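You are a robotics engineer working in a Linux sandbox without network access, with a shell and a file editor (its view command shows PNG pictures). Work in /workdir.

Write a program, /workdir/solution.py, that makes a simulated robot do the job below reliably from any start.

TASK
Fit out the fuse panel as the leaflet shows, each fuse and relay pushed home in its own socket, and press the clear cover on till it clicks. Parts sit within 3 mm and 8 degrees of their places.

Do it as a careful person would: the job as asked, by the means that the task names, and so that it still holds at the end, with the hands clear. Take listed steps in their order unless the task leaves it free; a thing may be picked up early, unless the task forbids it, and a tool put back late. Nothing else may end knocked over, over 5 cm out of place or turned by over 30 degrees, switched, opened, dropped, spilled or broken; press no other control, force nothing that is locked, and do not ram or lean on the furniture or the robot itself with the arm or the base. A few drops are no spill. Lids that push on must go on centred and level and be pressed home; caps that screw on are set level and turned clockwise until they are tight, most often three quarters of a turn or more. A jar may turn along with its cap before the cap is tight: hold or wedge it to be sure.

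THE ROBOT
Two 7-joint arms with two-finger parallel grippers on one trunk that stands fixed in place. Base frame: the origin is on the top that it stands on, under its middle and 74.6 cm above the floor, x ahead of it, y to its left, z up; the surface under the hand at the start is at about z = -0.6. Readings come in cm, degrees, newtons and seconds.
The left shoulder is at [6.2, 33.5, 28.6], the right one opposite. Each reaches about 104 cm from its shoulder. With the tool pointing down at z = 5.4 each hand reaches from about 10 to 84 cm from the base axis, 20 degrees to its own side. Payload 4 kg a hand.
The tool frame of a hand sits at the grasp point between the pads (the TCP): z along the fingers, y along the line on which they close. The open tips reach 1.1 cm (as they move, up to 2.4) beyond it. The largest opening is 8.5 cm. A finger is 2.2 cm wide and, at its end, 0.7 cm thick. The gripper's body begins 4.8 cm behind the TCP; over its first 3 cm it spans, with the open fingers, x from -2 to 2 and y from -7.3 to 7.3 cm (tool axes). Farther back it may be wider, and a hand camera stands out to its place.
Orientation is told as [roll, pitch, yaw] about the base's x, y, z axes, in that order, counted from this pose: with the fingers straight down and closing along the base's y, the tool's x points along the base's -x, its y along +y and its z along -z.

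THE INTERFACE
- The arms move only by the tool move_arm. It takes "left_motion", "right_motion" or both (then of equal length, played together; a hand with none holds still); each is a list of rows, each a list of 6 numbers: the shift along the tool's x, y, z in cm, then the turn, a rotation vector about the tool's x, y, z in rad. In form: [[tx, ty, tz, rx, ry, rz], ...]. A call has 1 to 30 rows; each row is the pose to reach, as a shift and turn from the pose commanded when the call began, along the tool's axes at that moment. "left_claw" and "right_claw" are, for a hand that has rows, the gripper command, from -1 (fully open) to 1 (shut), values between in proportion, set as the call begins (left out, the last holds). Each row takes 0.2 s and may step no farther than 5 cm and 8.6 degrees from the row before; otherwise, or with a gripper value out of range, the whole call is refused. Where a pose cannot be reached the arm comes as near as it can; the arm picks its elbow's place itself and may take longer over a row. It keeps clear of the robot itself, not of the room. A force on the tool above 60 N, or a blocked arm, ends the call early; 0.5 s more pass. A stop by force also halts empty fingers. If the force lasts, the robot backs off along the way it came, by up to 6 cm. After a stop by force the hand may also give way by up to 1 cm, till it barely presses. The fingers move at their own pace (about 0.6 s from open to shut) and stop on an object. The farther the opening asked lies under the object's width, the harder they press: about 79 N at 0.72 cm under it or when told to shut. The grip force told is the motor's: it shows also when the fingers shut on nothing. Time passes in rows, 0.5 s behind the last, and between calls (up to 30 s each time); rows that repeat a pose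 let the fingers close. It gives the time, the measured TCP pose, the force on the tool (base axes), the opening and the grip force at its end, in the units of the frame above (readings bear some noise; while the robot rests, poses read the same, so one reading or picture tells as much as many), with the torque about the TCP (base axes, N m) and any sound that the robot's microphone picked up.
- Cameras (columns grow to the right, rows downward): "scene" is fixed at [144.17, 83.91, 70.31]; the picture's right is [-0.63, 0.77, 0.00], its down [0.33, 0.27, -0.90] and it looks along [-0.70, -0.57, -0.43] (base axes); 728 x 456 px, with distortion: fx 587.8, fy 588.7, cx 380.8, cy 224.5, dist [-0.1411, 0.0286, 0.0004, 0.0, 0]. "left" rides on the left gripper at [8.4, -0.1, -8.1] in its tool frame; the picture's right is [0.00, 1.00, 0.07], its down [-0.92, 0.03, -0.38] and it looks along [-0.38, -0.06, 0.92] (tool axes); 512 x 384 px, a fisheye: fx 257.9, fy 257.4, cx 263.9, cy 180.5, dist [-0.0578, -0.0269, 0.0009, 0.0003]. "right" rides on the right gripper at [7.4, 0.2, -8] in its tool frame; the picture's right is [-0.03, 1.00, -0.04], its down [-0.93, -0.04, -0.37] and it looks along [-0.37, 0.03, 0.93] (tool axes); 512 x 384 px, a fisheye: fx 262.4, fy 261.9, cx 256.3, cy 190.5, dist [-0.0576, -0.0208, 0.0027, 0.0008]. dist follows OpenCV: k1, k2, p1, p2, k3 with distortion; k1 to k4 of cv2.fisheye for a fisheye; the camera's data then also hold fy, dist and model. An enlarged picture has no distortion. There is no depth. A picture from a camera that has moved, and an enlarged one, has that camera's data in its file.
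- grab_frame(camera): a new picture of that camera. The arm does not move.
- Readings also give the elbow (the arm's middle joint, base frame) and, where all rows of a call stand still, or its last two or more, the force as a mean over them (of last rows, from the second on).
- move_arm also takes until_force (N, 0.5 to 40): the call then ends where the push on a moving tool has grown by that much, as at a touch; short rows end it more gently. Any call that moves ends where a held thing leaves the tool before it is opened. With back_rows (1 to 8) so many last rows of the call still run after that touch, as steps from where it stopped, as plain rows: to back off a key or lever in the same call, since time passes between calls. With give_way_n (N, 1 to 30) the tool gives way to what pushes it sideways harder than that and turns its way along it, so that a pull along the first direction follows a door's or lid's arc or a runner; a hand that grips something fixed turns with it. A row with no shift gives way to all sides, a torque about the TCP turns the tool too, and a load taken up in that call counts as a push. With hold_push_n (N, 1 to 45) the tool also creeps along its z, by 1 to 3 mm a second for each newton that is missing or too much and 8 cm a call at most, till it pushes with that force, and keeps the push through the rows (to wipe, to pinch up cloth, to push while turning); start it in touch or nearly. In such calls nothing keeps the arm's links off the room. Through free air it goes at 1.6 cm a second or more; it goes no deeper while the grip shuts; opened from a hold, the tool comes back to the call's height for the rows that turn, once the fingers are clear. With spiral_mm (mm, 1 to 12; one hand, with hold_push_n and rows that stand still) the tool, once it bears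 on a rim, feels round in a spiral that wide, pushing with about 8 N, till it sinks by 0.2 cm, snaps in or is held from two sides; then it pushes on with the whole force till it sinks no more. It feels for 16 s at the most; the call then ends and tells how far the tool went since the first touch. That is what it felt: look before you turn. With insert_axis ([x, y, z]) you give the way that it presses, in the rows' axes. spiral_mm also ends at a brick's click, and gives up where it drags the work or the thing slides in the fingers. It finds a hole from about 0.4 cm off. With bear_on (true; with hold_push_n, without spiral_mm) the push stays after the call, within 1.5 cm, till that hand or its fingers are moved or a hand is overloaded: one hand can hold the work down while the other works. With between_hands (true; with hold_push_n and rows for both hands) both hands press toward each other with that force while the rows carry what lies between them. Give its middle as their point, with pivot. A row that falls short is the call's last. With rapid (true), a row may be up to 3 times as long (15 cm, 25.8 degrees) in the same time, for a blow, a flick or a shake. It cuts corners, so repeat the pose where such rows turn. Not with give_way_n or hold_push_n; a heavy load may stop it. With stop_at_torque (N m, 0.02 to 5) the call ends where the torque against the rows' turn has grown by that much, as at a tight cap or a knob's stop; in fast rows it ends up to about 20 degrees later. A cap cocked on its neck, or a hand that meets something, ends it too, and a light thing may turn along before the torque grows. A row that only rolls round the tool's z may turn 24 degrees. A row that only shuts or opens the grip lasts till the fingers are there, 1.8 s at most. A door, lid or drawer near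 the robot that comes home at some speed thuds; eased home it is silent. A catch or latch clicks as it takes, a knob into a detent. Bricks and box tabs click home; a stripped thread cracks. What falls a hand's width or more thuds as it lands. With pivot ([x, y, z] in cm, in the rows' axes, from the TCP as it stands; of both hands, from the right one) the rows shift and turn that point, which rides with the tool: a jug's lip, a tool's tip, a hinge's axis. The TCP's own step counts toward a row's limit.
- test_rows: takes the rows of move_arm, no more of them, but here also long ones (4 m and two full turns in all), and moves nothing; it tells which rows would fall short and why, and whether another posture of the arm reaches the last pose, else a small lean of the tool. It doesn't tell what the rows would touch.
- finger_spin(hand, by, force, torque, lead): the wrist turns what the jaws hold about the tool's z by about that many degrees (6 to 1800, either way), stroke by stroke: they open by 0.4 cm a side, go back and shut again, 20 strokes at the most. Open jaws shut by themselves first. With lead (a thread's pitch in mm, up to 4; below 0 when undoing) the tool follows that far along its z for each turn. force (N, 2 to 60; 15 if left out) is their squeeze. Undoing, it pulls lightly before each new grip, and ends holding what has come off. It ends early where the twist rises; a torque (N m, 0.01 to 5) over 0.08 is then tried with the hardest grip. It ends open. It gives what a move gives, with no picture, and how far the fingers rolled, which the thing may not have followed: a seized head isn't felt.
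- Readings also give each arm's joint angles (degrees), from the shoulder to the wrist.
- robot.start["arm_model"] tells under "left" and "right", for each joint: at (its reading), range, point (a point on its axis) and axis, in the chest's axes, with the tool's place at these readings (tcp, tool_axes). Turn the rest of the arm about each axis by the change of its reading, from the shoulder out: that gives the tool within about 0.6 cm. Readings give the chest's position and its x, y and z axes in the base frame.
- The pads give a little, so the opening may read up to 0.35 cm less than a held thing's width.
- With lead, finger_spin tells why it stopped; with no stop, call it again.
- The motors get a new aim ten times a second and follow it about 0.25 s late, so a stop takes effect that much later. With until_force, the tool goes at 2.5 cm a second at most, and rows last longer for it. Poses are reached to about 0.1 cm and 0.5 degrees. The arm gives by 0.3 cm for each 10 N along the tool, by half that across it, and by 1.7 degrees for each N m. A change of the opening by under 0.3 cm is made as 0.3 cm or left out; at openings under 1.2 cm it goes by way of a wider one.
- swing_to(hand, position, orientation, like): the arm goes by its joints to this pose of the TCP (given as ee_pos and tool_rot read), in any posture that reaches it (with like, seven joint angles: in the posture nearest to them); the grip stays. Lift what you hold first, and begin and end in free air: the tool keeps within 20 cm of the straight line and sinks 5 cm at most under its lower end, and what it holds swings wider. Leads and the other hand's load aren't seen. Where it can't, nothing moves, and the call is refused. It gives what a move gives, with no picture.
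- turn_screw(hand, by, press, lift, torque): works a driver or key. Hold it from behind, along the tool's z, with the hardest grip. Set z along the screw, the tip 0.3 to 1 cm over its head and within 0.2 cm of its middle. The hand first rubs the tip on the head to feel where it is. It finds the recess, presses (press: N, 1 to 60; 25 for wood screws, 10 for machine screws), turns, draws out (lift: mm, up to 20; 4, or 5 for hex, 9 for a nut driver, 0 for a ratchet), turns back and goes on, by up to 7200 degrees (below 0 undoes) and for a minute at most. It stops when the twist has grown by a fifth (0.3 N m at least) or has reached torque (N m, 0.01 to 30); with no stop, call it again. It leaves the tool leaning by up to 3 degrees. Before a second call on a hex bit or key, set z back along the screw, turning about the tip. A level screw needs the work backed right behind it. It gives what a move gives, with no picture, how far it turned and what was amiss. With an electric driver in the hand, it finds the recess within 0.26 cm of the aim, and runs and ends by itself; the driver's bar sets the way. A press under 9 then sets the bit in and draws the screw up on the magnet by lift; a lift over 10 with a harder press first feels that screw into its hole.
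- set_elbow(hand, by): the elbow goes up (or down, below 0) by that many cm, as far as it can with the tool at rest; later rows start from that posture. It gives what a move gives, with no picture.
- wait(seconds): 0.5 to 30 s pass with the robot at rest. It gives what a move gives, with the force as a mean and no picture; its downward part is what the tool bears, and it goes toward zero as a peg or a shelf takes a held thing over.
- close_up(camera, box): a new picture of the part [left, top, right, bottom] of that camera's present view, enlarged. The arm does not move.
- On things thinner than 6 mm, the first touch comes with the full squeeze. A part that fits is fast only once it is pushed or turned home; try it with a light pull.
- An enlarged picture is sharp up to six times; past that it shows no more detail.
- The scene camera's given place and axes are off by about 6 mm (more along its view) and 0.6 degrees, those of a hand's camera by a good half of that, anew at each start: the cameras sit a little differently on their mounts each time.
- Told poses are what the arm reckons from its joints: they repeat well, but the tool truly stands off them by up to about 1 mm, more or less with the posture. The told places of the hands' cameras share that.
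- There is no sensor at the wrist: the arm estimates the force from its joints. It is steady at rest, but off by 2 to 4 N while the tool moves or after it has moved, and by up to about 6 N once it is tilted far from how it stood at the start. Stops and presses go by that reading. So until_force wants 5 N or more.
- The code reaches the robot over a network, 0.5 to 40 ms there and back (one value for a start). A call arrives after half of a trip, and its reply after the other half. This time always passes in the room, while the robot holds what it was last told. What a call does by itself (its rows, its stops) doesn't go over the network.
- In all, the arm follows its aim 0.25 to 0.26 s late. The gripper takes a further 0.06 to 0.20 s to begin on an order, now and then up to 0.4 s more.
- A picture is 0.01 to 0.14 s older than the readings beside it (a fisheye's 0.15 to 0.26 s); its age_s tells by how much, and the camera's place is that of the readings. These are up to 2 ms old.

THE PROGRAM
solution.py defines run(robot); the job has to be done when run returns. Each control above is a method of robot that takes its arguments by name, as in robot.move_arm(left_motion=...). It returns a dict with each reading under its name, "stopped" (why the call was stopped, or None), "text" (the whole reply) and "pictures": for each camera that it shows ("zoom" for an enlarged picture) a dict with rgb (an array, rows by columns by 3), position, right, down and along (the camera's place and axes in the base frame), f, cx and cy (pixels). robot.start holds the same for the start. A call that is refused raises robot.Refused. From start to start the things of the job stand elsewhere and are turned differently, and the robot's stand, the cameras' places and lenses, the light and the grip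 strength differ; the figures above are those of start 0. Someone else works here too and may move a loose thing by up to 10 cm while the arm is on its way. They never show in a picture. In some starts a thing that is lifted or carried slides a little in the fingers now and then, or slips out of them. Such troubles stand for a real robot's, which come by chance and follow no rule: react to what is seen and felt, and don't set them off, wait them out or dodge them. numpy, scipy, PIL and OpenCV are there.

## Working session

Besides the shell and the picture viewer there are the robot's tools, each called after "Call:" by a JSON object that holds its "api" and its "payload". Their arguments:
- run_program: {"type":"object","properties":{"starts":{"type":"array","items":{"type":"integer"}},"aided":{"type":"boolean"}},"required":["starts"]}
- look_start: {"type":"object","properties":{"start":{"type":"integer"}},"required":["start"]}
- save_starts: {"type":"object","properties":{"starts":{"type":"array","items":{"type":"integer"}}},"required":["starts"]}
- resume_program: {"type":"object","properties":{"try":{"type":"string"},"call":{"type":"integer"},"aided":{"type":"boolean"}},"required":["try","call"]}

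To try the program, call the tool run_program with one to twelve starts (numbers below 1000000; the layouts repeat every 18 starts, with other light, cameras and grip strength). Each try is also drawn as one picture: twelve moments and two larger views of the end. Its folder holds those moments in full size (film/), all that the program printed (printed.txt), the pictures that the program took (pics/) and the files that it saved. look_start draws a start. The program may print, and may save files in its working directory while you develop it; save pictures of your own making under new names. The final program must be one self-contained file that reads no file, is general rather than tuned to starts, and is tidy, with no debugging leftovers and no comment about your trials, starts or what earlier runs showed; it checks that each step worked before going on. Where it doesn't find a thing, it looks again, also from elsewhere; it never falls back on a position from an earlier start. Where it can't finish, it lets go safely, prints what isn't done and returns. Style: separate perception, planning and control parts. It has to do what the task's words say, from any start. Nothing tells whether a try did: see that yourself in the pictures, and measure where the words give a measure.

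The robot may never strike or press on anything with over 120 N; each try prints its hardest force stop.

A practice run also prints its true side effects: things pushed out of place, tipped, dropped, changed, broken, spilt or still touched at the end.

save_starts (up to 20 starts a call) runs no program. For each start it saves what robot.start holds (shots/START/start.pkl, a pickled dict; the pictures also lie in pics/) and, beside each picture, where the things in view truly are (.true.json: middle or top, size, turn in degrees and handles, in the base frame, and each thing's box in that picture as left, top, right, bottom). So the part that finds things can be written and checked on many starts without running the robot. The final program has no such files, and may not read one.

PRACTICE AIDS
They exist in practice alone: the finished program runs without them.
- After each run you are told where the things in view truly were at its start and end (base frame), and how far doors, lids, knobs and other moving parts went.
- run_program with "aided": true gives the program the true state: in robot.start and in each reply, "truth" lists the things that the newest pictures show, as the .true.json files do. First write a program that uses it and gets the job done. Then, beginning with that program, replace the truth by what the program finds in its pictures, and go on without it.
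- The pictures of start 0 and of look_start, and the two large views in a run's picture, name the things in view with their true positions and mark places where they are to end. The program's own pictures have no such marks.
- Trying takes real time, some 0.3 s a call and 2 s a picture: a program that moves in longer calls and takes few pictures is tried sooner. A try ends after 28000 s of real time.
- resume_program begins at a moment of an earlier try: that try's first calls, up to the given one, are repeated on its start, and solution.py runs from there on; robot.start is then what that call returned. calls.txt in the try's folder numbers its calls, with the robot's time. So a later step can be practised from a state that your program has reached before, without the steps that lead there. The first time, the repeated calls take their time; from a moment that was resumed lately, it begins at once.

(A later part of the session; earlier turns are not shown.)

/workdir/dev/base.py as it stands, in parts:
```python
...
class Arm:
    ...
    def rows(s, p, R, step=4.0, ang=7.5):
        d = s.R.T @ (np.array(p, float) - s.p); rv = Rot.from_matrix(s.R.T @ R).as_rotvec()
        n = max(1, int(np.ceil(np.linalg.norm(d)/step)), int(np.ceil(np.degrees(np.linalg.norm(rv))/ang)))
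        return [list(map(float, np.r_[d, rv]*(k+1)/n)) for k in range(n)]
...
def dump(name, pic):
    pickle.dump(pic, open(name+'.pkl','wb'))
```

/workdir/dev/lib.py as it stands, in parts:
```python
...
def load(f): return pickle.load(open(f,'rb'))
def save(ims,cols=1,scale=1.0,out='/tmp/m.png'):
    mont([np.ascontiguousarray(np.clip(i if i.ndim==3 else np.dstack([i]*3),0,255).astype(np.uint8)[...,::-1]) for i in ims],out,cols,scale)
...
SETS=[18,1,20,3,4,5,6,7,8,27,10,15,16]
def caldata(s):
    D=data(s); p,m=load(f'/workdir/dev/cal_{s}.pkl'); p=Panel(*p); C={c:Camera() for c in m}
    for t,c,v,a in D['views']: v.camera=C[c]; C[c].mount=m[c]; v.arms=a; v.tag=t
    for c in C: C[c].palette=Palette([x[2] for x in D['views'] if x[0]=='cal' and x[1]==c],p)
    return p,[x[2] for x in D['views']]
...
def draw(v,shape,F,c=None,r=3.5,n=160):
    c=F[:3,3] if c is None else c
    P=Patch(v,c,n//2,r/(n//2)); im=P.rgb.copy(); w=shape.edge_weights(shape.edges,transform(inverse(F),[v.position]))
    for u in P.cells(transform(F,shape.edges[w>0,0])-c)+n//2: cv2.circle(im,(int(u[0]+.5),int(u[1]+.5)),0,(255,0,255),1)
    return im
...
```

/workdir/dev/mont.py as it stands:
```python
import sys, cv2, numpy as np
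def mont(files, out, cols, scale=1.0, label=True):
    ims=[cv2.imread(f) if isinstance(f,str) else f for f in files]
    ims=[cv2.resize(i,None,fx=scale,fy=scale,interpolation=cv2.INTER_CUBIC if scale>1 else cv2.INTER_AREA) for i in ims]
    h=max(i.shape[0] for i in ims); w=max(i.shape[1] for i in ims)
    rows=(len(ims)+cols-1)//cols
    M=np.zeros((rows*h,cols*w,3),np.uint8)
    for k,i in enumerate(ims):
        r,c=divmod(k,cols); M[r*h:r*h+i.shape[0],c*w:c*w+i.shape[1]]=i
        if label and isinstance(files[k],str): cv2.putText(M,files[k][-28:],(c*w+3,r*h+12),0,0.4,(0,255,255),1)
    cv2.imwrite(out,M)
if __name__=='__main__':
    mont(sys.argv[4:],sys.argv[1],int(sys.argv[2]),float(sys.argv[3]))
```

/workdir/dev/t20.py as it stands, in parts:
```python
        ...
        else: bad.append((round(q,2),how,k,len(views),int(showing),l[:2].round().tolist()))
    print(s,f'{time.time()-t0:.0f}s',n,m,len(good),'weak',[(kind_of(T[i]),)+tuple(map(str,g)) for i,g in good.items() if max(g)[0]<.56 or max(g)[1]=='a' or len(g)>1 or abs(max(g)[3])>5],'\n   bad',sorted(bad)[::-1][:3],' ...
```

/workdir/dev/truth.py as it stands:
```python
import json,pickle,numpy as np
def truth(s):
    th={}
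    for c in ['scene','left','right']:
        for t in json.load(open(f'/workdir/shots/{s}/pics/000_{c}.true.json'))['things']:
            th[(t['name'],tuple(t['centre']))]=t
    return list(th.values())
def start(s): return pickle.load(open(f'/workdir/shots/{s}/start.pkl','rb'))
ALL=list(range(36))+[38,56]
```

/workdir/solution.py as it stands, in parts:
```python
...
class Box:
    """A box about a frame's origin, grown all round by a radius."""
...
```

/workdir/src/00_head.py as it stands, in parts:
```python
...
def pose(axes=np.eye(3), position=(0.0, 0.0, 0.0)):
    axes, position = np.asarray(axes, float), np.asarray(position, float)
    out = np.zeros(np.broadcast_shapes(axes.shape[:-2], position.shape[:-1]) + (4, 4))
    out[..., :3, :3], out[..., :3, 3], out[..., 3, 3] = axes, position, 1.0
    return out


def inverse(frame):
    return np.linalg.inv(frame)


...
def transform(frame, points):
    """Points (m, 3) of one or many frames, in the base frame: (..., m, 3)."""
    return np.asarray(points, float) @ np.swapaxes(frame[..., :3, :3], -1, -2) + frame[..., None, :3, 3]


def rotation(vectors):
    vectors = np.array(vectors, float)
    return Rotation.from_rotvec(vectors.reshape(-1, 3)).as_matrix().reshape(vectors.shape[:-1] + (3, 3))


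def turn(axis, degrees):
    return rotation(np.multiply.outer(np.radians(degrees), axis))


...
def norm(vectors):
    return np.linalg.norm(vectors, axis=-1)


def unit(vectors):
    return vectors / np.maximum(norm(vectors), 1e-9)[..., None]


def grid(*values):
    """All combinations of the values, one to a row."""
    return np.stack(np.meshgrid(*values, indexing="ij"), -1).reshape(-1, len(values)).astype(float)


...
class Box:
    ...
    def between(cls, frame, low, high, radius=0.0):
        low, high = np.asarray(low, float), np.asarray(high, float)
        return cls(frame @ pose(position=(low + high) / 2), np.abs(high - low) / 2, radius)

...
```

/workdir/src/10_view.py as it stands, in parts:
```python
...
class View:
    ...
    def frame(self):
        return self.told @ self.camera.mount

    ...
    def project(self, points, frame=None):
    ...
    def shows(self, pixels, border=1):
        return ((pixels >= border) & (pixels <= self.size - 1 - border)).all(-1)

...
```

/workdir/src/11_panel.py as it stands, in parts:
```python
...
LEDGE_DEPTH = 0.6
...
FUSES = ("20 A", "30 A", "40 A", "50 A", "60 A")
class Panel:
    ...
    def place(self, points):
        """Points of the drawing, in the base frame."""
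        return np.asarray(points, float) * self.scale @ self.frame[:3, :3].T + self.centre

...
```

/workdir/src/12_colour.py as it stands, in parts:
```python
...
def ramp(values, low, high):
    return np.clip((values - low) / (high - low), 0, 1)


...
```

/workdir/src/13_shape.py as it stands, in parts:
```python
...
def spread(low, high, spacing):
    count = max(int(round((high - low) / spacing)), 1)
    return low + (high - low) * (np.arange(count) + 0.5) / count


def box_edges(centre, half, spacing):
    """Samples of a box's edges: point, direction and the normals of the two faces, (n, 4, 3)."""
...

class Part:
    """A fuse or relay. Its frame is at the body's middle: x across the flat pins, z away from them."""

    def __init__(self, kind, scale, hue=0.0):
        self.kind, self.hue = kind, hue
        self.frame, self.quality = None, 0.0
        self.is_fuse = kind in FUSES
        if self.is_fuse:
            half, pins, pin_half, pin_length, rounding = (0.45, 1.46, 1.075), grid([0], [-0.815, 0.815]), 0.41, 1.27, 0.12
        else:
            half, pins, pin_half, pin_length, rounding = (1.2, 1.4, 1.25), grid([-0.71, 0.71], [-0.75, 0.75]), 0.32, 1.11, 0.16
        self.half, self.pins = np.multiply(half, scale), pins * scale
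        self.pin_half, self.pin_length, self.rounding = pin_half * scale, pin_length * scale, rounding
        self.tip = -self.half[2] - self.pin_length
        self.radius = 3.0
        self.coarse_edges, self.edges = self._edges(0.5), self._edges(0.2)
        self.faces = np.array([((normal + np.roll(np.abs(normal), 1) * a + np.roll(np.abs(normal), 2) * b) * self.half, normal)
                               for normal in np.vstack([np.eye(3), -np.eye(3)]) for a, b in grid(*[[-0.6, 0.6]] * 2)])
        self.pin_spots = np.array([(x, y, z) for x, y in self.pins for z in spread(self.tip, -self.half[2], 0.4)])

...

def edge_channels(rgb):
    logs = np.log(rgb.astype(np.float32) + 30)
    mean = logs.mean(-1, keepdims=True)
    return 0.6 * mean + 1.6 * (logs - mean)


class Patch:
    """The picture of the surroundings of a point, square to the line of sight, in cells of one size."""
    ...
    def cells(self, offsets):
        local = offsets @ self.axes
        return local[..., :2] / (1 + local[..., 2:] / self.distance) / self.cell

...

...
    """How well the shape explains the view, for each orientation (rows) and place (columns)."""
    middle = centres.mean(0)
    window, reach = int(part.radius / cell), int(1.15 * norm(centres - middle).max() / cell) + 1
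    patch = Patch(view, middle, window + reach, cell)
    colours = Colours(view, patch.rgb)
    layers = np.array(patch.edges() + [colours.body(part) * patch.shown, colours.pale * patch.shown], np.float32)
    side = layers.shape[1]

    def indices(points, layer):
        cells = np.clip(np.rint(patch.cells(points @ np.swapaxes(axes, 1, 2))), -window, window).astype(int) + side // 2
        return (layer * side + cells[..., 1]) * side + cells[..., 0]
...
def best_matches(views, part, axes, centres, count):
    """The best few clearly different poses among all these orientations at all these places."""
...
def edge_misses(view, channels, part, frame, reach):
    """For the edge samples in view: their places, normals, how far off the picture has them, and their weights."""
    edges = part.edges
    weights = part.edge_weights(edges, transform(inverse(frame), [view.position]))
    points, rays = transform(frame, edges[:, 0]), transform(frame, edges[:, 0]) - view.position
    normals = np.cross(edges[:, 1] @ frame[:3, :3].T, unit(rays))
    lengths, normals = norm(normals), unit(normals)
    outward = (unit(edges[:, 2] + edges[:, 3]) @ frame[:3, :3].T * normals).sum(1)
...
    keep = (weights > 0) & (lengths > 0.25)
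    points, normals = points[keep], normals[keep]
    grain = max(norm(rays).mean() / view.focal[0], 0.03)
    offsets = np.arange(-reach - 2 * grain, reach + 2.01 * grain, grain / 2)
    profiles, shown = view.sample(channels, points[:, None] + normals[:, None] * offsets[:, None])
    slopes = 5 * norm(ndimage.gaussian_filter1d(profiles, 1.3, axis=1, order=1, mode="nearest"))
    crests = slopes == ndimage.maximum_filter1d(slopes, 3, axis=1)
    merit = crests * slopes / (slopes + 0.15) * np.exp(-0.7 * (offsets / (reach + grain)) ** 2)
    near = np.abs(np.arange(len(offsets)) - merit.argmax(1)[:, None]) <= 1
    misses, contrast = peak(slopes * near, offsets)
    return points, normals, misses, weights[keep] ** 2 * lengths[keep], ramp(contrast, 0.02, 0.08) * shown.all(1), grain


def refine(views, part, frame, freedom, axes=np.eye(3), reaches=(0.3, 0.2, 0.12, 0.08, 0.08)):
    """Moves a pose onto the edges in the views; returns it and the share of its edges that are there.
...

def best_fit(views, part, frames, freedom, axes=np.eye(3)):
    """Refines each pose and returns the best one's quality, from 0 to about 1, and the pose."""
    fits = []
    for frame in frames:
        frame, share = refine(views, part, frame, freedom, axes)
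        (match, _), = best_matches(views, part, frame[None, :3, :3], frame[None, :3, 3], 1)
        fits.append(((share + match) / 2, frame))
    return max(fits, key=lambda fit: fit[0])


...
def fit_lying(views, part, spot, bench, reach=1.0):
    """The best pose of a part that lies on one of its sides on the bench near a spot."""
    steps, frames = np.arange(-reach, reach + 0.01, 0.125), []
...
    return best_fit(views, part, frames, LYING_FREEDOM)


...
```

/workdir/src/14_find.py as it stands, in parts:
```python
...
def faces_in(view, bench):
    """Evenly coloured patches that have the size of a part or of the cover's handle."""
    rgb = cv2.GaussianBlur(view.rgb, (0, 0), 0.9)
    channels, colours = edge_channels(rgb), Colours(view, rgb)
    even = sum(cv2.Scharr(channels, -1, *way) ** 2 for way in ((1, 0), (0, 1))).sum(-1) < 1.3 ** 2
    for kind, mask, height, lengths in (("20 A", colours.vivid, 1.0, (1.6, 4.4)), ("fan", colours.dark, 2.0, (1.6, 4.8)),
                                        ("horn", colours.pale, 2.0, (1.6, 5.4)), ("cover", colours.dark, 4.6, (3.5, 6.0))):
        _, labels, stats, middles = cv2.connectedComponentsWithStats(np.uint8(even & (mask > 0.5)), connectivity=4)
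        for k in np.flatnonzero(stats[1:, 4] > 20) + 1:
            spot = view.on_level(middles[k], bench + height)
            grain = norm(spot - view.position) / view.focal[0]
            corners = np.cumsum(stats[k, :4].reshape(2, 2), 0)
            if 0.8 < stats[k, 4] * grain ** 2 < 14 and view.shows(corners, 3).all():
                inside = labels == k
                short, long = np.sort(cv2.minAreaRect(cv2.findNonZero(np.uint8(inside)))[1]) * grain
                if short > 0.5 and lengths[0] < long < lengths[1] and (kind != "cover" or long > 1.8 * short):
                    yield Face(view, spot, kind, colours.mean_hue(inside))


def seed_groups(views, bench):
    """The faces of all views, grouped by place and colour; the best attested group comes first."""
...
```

View /tmp/m.png

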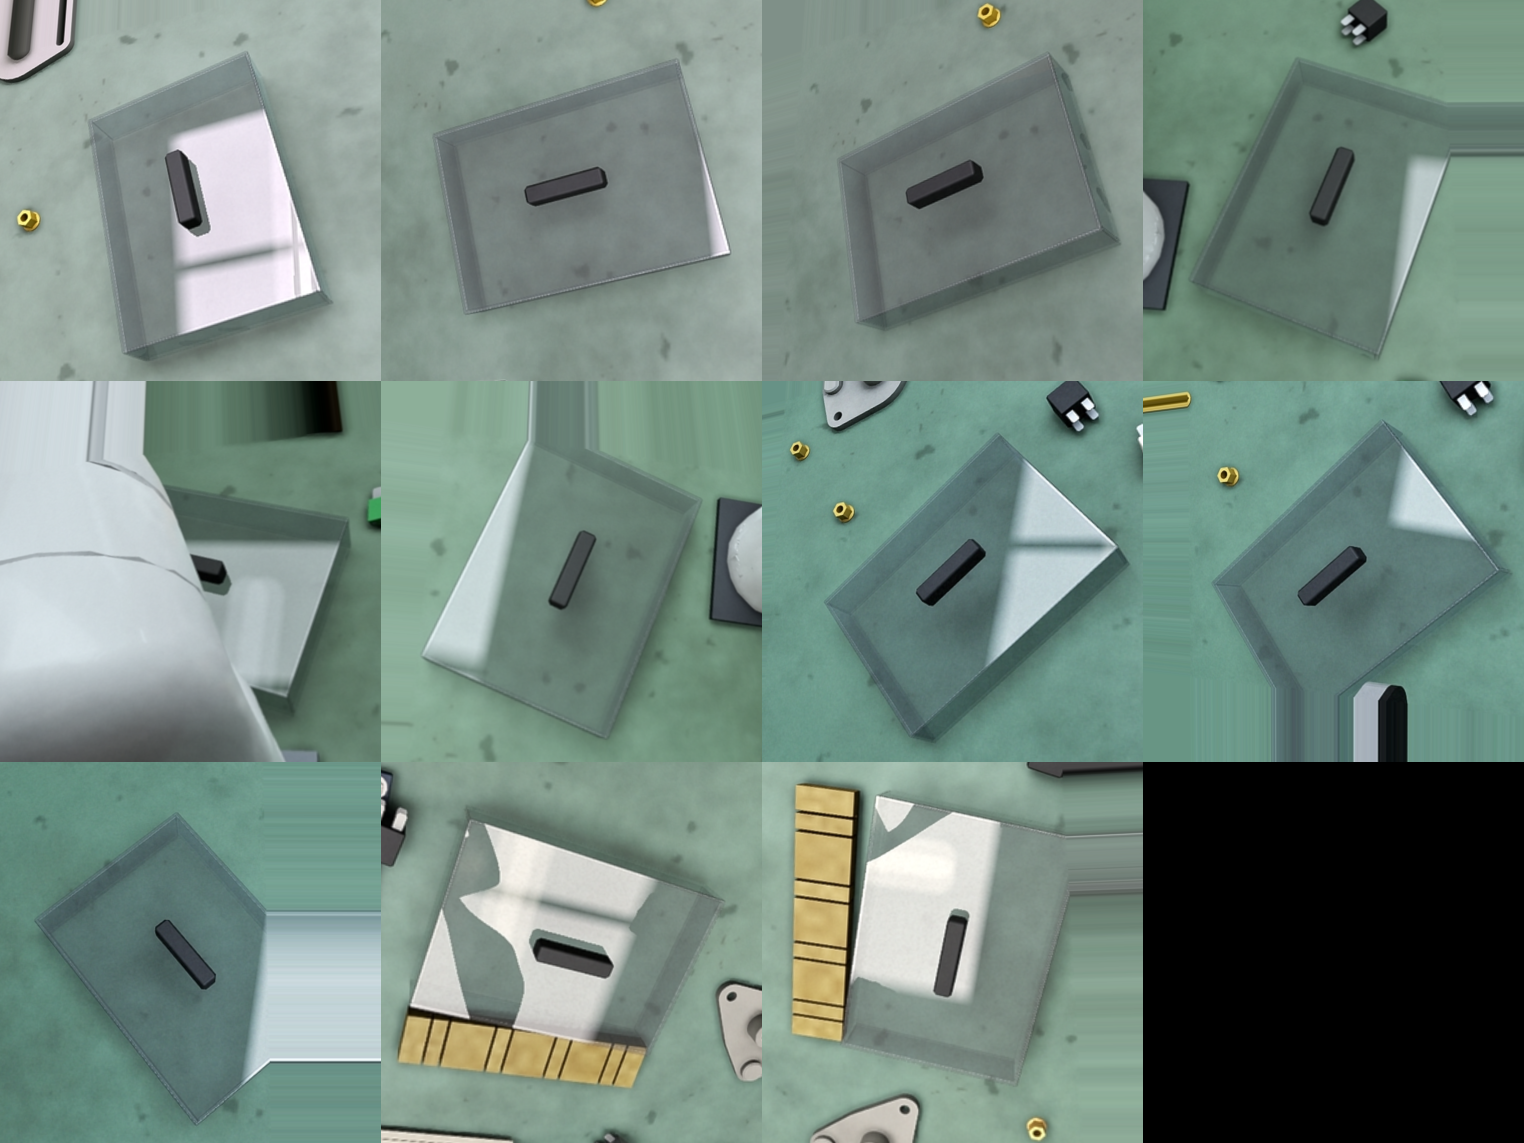

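```bash
cd /workdir && python - <<'E'
s=open('src/13_shape.py').read()
a=s.index('class Part:'); b=s.index('def edge_channels')
s=s[:a]+'''class Thing:
    """Something to be fitted. Its frame is at the middle of the body that the fingers take, z up as fitted."""

    def __init__(self, kind, half, rounding, hue=0.0):
        self.kind, self.half, self.rounding, self.hue = kind, half, rounding, hue
        self.is_fuse = kind in FUSES
        self.frame, self.quality = None, 0.0
        self.faces = np.array([((normal + np.roll(np.abs(normal), 1) * a + np.roll(np.abs(normal), 2) * b) * half, normal)
                               for normal in np.vstack([np.eye(3), -np.eye(3)]) for a, b in grid(*[[-0.6, 0.6]] * 2)])
        self.coarse_edges, self.edges = (np.vstack([box_edges(0 * Z, half - rounding, spacing), self.other_edges(spacing)])
                                         for spacing in (0.5, 0.2))

    @property
    def centre(self):
        return self.frame[:3, 3]

    def hidden(self, points, eyes):
        """Whether the body stands between points and eyes, all in the thing's frame."""
        rays = eyes - points + 1e-9
        a, b = (-self.half - points) / rays, (self.half - points) / rays
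        return np.maximum(np.minimum(a, b).max(-1), 0) < np.maximum(a, b).min(-1)

    def edge_weights(self, edges, eyes):
        """1 for an edge on the outline, less for one between two faces in view, 0 for a hidden one."""
        rays = eyes - edges[:, 0]
        facing = ((rays * edges[:, 2]).sum(-1) > 0).astype(int) + ((rays * edges[:, 3]).sum(-1) > 0)
        weights = np.array([0.0, 1.0, 0.4])[facing]
        pin = ~edges[:, 2].any(1)
        weights[..., pin] = ~self.hidden(edges[pin, 0], eyes)
        return weights


class Part(Thing):
    """A fuse or relay; x runs across its flat pins."""
    radius, cell = 3.0, 0.13

    def __init__(self, kind, scale, hue):
        if kind in FUSES:
            half, pins, pin_half, pin_length = (0.45, 1.46, 1.075), grid([0], [-0.815, 0.815]), 0.41, 1.27
        else:
            half, pins, pin_half, pin_length = (1.2, 1.4, 1.25), grid([-0.71, 0.71], [-0.75, 0.75]), 0.32, 1.11
        half = np.multiply(half, scale)
        self.pins, self.pin_half, self.stroke = pins * scale, pin_half * scale, pin_length * scale
        self.tip = -half[2] - self.stroke
        self.pin_spots = np.array([(x, y, z) for x, y in self.pins for z in spread(self.tip, -half[2], 0.4)])
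        self.rests = [pose(turn(Y, -90), half[0] * Z), pose(turn(X, 90), half[1] * Z)][:1 if kind in FUSES else 2]
        super().__init__(kind, half, 0.12 if kind in FUSES else 0.16, hue)

    def other_edges(self, spacing):
        edges = []
        for x, y in self.pins:
            edges += [((x, y + way * self.pin_half, z), Z, 0 * Z, 0 * Z)
                      for way in (1, -1) for z in spread(self.tip + 0.15, -self.half[2] - 0.05, spacing)]
            edges += [((x, y + t, self.tip), Y, 0 * Z, 0 * Z) for t in spread(-0.2, 0.2, spacing)]
        return np.array(edges)

    def boxes(self, frame):
        reach = np.abs(self.pins).max(0) + [0.05, self.pin_half]
        return [Box(frame, self.half), Box.between(frame, (*-reach, self.tip), (*reach, 0))]


class Cover(Thing):
    """The clear cover. Its body is the handle, which runs along y."""
    radius, cell = 13.5, 0.2

    def __init__(self, scale):
        half, self.shell = np.multiply(COVER_DIMS[:3], scale), np.multiply(COVER_DIMS[3:], scale)
        self.tip, self.stroke = -half[2] - 2 * self.shell[2], LEDGE_DEPTH * scale
        self.pin_spots = np.zeros((0, 3))
        self.rests = [pose(position=-self.tip * Z)]
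        super().__init__("cover", half, 0.22)

    def other_edges(self, spacing):
        return box_edges((self.tip + self.shell[2]) * Z, self.shell, 3 * spacing)

    def boxes(self, frame):
        return [Box(frame, self.half), Box(frame @ pose(position=(self.tip + self.shell[2]) * Z), self.shell)]


COVER_DIMS = np.array([0.6, 2.5, 0.7, 7.3, 10.1, 1.92])


'''+s[b:]
s=s.replace("def match_scores(view, part, axes, centres, cell=0.13):","def match_scores(view, part, axes, centres):").replace("    middle = centres.mean(0)\n","    middle, cell = centres.mean(0), part.cell\n")
s=s.replace("    points = points + normals * part.rounding * np.where(weights == 1, np.sign(outward), outward)[:, None]\n",
"    rounding = part.rounding * (np.abs(edges[:, 0]) < part.half).all(1)\n    points = points + normals * (rounding * np.where(weights == 1, np.sign(outward), outward))[:, None]\n")
s=s.replace('''    for up, lying in enumerate([turn(Y, -90), turn(X, 90)][:1 if part.is_fuse else 2]):
        centres = grid(spot[0] + steps, spot[1] + steps, [bench + part.half[up]])
        frames += [frame for _, frame in best_matches(views, part, turn(Z, np.arange(0, 360, 6)) @ lying, centres, 2)]
''','''    yaws = turn(Z, spread(0, 360, min(6, 30 / part.radius)))
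    for rest in part.rests:
        centres = grid(spot[0] + steps, spot[1] + steps, [bench + rest[2, 3]])
        frames += [frame for _, frame in best_matches(views, part, yaws @ rest[:3, :3], centres, 2)]
''')
s=s.replace('''def best_fit(''','''def isolation(view, part, frame):
    """The share of the body's outline beyond which its colour does not go on."""
    patch = Patch(view, frame[:3, 3], 36, 0.1)
    corners = patch.cells(grid(*[[-1, 1]] * 3) * part.half @ frame[:3, :3].T) + 36
    body = cv2.fillConvexPoly(np.zeros((73, 73), np.uint8), cv2.convexHull(np.rint(corners).astype(np.int32)), 1)
    beyond = ndimage.distance_transform_edt(1 - body) - ndimage.distance_transform_edt(body)
    channels = edge_channels(patch.rgb)
    own = np.median(channels[beyond < -1], 0)
    return ramp(norm(channels[(beyond > 3) & (beyond < 7)] - own), 0.1, 0.25).mean()


def best_fit(''').replace("        fits.append(((share + match) / 2, frame))","        isolated = np.mean([isolation(view, part, frame) for view in views])\n        fits.append(((share + match) / 2 * min(isolated + 0.15, 1), frame))")
open('src/13_shape.py','w').write(s)
s=open('dev/lib.py').read().replace('pin_length','stroke'); open('dev/lib.py','w').write(s)
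s=open('src/14_find.py').read().replace('("cover", colours.dark, 4.6','("cover", 1 - colours.vivid - colours.pale, 4.8'); open('src/14_find.py','w').write(s)
E
cd dev; cat > t22.py <<'E'
from lib import *
out={}
for s in SETS:
    p,V=caldata(s); W=[v for v in V if v.tag=='wide']; R=[]; t0=time.time()
    for g in seed_groups(W,p.bench):
        if g[0].kind!='cover': continue
        spot=np.mean([f.spot for f in g],0); views=list({id(f.view):f.view for f in g}.values())
        c=Cover(p.scale); q,F=fit_lying(views[:3],c,spot,p.bench,.8); R.append((q,F,views,sum(v.shows(v.project(spot),25) for v in W)))
    R.sort(key=lambda r:-r[0]); print(s,len(R),f'{time.time()-t0:.0f}s',[f'{r[0]:.2f} {len(r[2])}/{r[3]} {transform(inverse(p.frame),[r[1][:3,3]])[0,:2].round()}' for r in R[:3]],flush=True)
    out[s]=(R[0][1],[W.index(v) for v in R[0][2]])
pickle.dump(out,open('covers.pkl','wb'))
E
python t22.py
```

```text
18 17 3s ['0.59 2/3 [-28. -12.]', '0.33 1/3 [-28. -13.]', '0.23 1/2 [-10.  30.]']
1 15 3s ['0.54 3/6 [-26.  -5.]', '0.31 1/2 [-20.  30.]', '0.27 1/1 [-7. 24.]']
20 20 3s ['0.46 3/3 [-28.  -7.]', '0.24 1/0 [-70.  17.]', '0.24 1/1 [27. 40.]']
3 20 3s ['0.49 2/3 [-33. -18.]', '0.33 1/2 [14. 33.]', '0.32 1/2 [44.  0.]']
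4 20 4s ['0.58 2/4 [-25. -12.]', '0.26 1/3 [-33.  25.]', '0.24 1/3 [13. 28.]']
5 18 3s ['0.48 3/5 [-26.  -7.]', '0.24 2/7 [-12.  -3.]', '0.22 1/3 [ 12. -26.]']
6 20 3s ['0.55 2/2 [-24.  -9.]', '0.25 1/3 [-12.  30.]', '0.25 1/3 [-20.  30.]']
7 24 4s ['0.46 1/3 [-30. -15.]', '0.34 1/1 [-12.  33.]', '0.24 1/3 [-10.  31.]']
8 35 5s ['0.52 2/3 [-28. -20.]', '0.35 1/3 [ 6. -8.]', '0.31 2/3 [ 1. -8.]']
27 21 4s ['0.70 1/3 [-30. -21.]', '0.27 1/3 [ 20. -23.]', '0.26 2/3 [1. 7.]']
10 26 4s ['0.49 3/4 [-26.   1.]', '0.26 1/6 [-2. -4.]', '0.26 1/6 [15. -1.]']
15 20 3s ['0.29 3/5 [9. 2.]', '0.29 1/2 [-14.  31.]', '0.29 1/1 [-10.  31.]']
16 19 4s ['0.55 3/3 [-32. -16.]', '0.36 1/3 [ 5. -8.]', '0.27 1/3 [1. 6.]']
```

```bash
cd /workdir/dev; cat > t23.py <<'E'
from lib import *
C=load('covers.pkl'); ims=[]; A=[]
base=COVER_DIMS.copy()
for s in SETS:
    p,V=caldata(s); W=[v for v in V if v.tag=='wide']
    if s==15:
        c=p.place([-34,-19,1.5]); ims+=[Patch(v,c,190,.072).rgb for v in W if v.shows(v.project(c),10)][:3]; continue
    F,idx=C[s]; views=[v for v in W if v.shows(v.project(F[:3,3]),25)]; COVER_DIMS[:]=base
    views=[v for v in views if refine([v],Cover(p.scale),F,LYING_FREEDOM)[1]>.35]
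    for reach in (.4,.3,.3,.2,.2,.12,.12,.1):
        c=Cover(p.scale); F[2,3]=p.bench-c.tip; rows=[np.diag([0,0,0]+[3]*6)]; rhs=[np.zeros(9)]
        for v in views:
            e=c.edges; w=c.edge_weights(e,transform(inverse(F),[v.position])); rays=unit(transform(F,e[:,0])-v.position)
            keep=(w>0)&(norm(np.cross(e[:,1]@F[:3,:3].T,rays))>.25); e=e[keep]
            P,N,m,Wt,f,g=edge_misses(v,edge_channels(v.rgb),c,F,reach); n=N@F[:3,:3]; o=e[:,2]+e[:,3]; h=(abs(e[:,0])<c.half).all(1)
            J=np.c_[N[:,:2],np.cross(P-F[:3,3],N)[:,2],n[:,:2]*o[:,:2]*h[:,None],2*n[:,2]*(o[:,2]>0)*h,n[:,:2]*o[:,:2]*~h[:,None],2*n[:,2]*((o[:,2]>0)|h)]
            t=np.sqrt(Wt*f/(1+(m/.4/reach)**2))/g; rows.append(J*t[:,None]); rhs.append(m*t)
        x=np.linalg.lstsq(np.vstack(rows),np.concatenate(rhs),rcond=None)[0]; F=pose(rotation(x[2]*Z)@F[:3,:3],F[:3,3]+[*x[:2],0]); COVER_DIMS[:]+=x[3:]
    print(s,len(views),round(p.scale,3),COVER_DIMS); A.append(COVER_DIMS.copy())
    if s in(18,16): ims+=[draw(v,c,F,F[:3,3]-2*Z,13.7,380) for v in views[:2]]+[draw(views[0],c,F,None,3.5,380)]
print(np.median(A,0))
save(ims,4)
E
python t23.py
```

```text
18 3 0.964 [ 0.573  2.849  1.13   7.144 10.005  1.86 ]
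1 6 0.927 [ 0.669  2.954  0.778  7.266 10.03   2.017]
20 3 0.975 [ 0.647  2.924  0.848  7.256 10.105  1.961]
3 4 0.96 [0.437 2.808 1.213 7.16  9.948 1.935]
4 4 0.991 [0.75  2.881 0.543 7.151 9.933 2.156]
5 5 0.952 [ 0.678  2.886  0.958  7.265 10.101  1.96 ]
6 2 0.935 [ 0.665  2.941  0.755  7.197 10.007  1.998]
7 3 0.935 [ 0.498  2.959  1.132  7.181 10.137  1.822]
8 3 0.926 [ 0.703  2.776  0.786  7.359 10.063  1.863]
27 3 0.965 [ 0.671  2.98   0.816  7.328 10.097  1.903]
10 4 0.964 [ 0.657  2.971  0.792  7.311 10.148  1.972]
16 3 0.928 [0.691 2.736 0.822 7.338 9.955 1.922]
[ 0.667  2.905  0.819  7.261 10.047  1.948]
```

View /tmp/m.png

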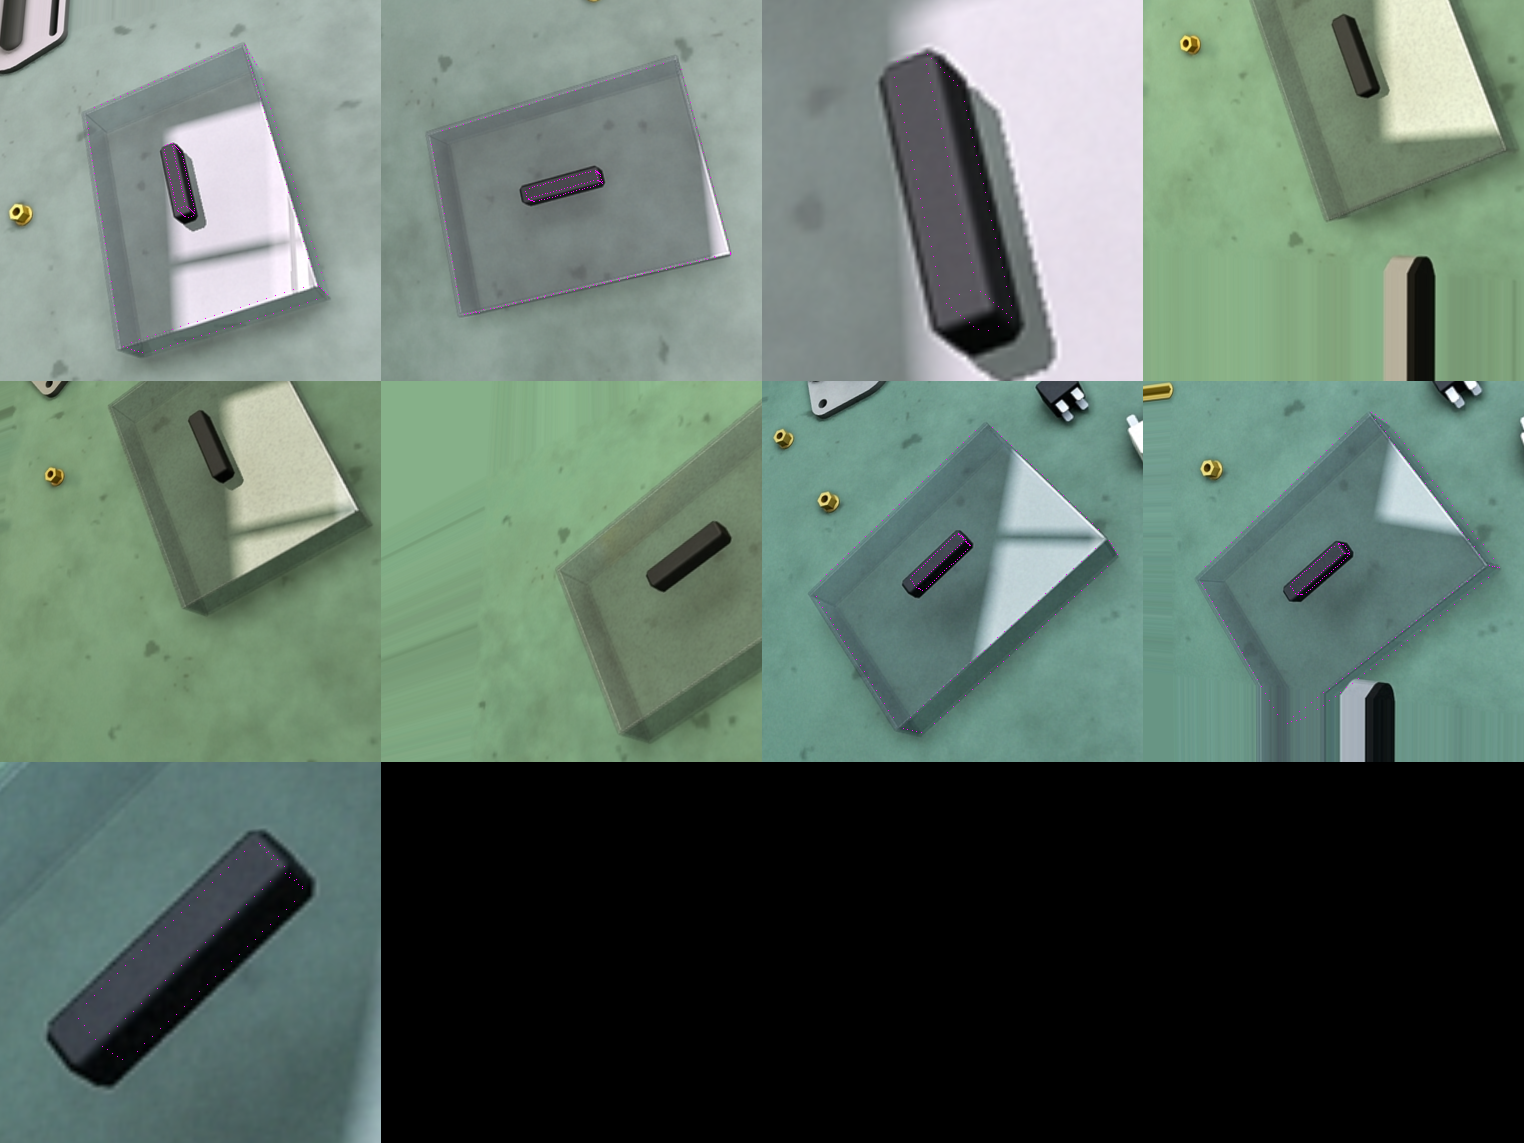

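```bash
cd /workdir; sed -i 's/np.array(\[0.6, 2.5, 0.7, 7.3, 10.1, 1.92\])/np.array([0.7, 3.0, 0.8, 7.3, 10.1, 1.95])/; s/"cover", half, 0.22/"cover", half, 0.3/' src/13_shape.py; sed -i 's/4.8, (3.5, 6.0))/5.0, (4.2, 7.0))/' src/14_find.py; cd dev; python t22.py; sed -i 's/    if s==15:/    if 0:/; s/(.4,.3,.3,.2,.2,.12,.12,.1)/(.3,.2,.2,.12,.12,.1)/' t23.py; python t23.py; sed -i "s/,'\\\\n   cov'.*flush/,flush/" t20.py; export OMP_NUM_THREADS=1; (python t20.py 18 1 20 3 4 5 6 > /tmp/a.txt &  python t20.py 7 8 27 10 15 16 > /tmp/b.txt; wait); cat /tmp/a.txt /tmp/b.txt | sed 's/np.float64//g; s/np.int64//g' | tr -d "\"'(),"
```

```text
18 16 3s ['0.71 3/3 [-28. -12.]', '0.34 1/3 [-28. -13.]', '0.27 1/1 [ 1. 32.]']
1 15 2s ['0.57 4/6 [-25.  -5.]', '0.29 1/1 [-2. 32.]', '0.25 1/2 [13. 31.]']
20 11 2s ['0.53 3/3 [-28.  -7.]', '0.27 1/4 [12.  2.]', '0.23 1/3 [14. 27.]']
3 19 3s ['0.62 3/3 [-33. -17.]', '0.32 1/1 [-12.  34.]', '0.29 1/1 [-40.  43.]']
4 19 3s ['0.65 4/4 [-25. -12.]', '0.25 1/2 [14. 35.]', '0.25 1/1 [-4. 31.]']
5 17 3s ['0.59 4/5 [-26.  -7.]', '0.25 1/2 [-10.  31.]', '0.24 1/3 [ 11. -26.]']
6 23 3s ['0.59 2/2 [-24.  -9.]', '0.25 1/3 [-11.  30.]', '0.22 1/5 [13.  2.]']
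7 18 3s ['0.52 3/3 [-30. -15.]', '0.33 1/1 [-12.  33.]', '0.23 1/1 [-9. 34.]']
8 27 4s ['0.59 3/3 [-28. -20.]', '0.36 2/3 [ 1. -9.]', '0.35 1/2 [ 6. -9.]']
27 19 3s ['0.68 2/3 [-30. -21.]', '0.31 1/3 [ 19. -22.]', '0.27 1/5 [ 17. -22.]']
10 22 3s ['0.57 3/4 [-26.   1.]', '0.26 1/5 [-12.  -1.]', '0.24 2/6 [-10.   0.]']
15 18 3s ['0.70 1/3 [-32.  -9.]', '0.33 3/4 [9. 3.]', '0.26 1/2 [14. 34.]']
16 15 3s ['0.66 3/3 [-32. -16.]', '0.40 1/3 [ 5. -8.]', '0.35 1/4 [-9.  2.]']
18 3 0.964 [ 0.689  2.977  0.857  7.347 10.123  1.974]
1 6 0.927 [ 0.684  2.969  0.8    7.271 10.039  2.01 ]
20 3 0.975 [ 0.665  2.948  0.862  7.274 10.106  1.955]
3 3 0.96 [ 0.677  2.991  0.86   7.321 10.1    2.011]
4 4 0.991 [ 0.73   3.027  0.694  7.214 10.035  2.076]
5 5 0.952 [ 0.693  2.977  0.859  7.271 10.109  1.954]
6 2 0.935 [ 0.675  2.966  0.791  7.23  10.034  1.974]
7 3 0.935 [ 0.531  2.993  1.072  7.147 10.133  1.926]
8 3 0.926 [ 0.712  2.998  0.825  7.351 10.158  1.888]
27 3 0.965 [ 0.68   2.995  0.834  7.327 10.097  1.906]
10 4 0.964 [ 0.671  2.986  0.819  7.314 10.152  1.962]
15 3 0.979 [ 0.684  2.975  0.878  7.352 10.149  1.932]
16 3 0.928 [ 0.702  3.007  0.845  7.343 10.16   1.921]
[ 0.684  2.986  0.845  7.314 10.109  1.955]
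18 19s 54 16 16 weak [50 A 0.7 a 0.05 2 7 horn 0.54 a 0.38 13 0] 
   bad [0.48 a fan 2 4 [-12.0 27.0] 0.46 a fan 2 3 [-7.0 26.0] 0.43 l fan 1 1 [49.0 -37.0]]
1 20s 64 16 16 weak [20 A 0.58 l 0.18 -8 -86] 
   bad [0.52 a fan 4 4 [-11.0 5.0] 0.49 a horn 2 3 [-57.0 2.0] 0.48 a 20 A 6 5 [-19.0 12.0]]
20 13s 57 9 16 weak [50 A 0.66 a 0.22 0 -14 horn 0.63 a 0.25 1 0] 
   bad [0.45 l fan 1 3 [12.0 24.0] 0.45 l fan 1 1 [-71.0 16.0] 0.44 a fan 2 3 [8.0 24.0]]
3 13s 68 6 16 weak [30 A 0.7 a 0.23 0 -144] 
   bad [0.54 a fan 2 4 [44.0 -3.0] 0.53 l fan 1 1 [79.0 -4.0] 0.5 l horn 1 3 [12.0 7.0]]
4 25s 75 21 16 weak [] 
   bad [0.48 a horn 2 3 [-50.0 12.0] 0.48 a fan 3 3 [-36.0 29.0] 0.42 a 20 A 3 4 [-35.0 12.0]]
5 15s 47 14 16 weak [60 A 0.72 a 0.16 0 139] 
   bad [0.49 l fan 1 0 [11.0 -44.0] 0.45 l fan 1 3 [15.0 -31.0] 0.43 l fan 1 3 [14.0 -25.0]]
6 18s 57 17 16 weak [20 A 0.7 a 0.11 -4 -91] 
   bad [0.5 l horn 3 5 [-12.0 7.0] 0.49 a fan 2 3 [14.0 27.0] 0.49 a 20 A 2 4 [-37.0 12.0]]
7 14s 47 9 16 weak [40 A 0.59 l 0.23 -9 -47] 
   bad [0.51 l fan 1 3 [-7.0 29.0] 0.5 a horn 3 3 [12.0 7.0] 0.48 a fan 3 3 [-11.0 32.0]]
8 23s 66 20 16 weak [30 A 0.76 a 0.08 1 -153] 
   bad [0.68 a fan 2 4 [-7.0 -8.0] 0.56 a fan 2 4 [47.0 -3.0] 0.52 l fan 1 3 [54.0 -2.0]]
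27 14s 46 11 16 weak [50 A 0.7 l 0.28 -9 0 20 A 0.57 a 0.13 4 -80] 
   bad [0.49 a fan 3 4 [19.0 -27.0] 0.47 l fan 1 2 [26.0 -46.0] 0.47 a horn 2 4 [-29.0 -11.0]]
10 20s 69 19 16 weak [] 
   bad [0.54 a 20 A 2 6 [31.0 7.0] 0.47 l fan 1 3 [5.0 24.0] 0.47 l fan 1 1 [-72.0 22.0]]
15 17s 61 12 16 weak [30 A 0.76 a 0.11 0 -141 20 A 0.6 a 0.47 25 -72] 
   bad [0.59 a fan 2 3 [49.0 -3.0] 0.51 a fan 4 4 [11.0 -4.0] 0.48 l fan 1 3 [-8.0 25.0]]
16 8s 32 5 16 weak [fan 0.68 a 0.2 1 0 30 A 0.6 a 0.17 -23 -142] 
   bad [0.46 l fan 1 1 [57.0 -4.0] 0.42 a fan 2 3 [-15.0 27.0] 0.41 a fan 2 2 [7.0 25.0]]
```

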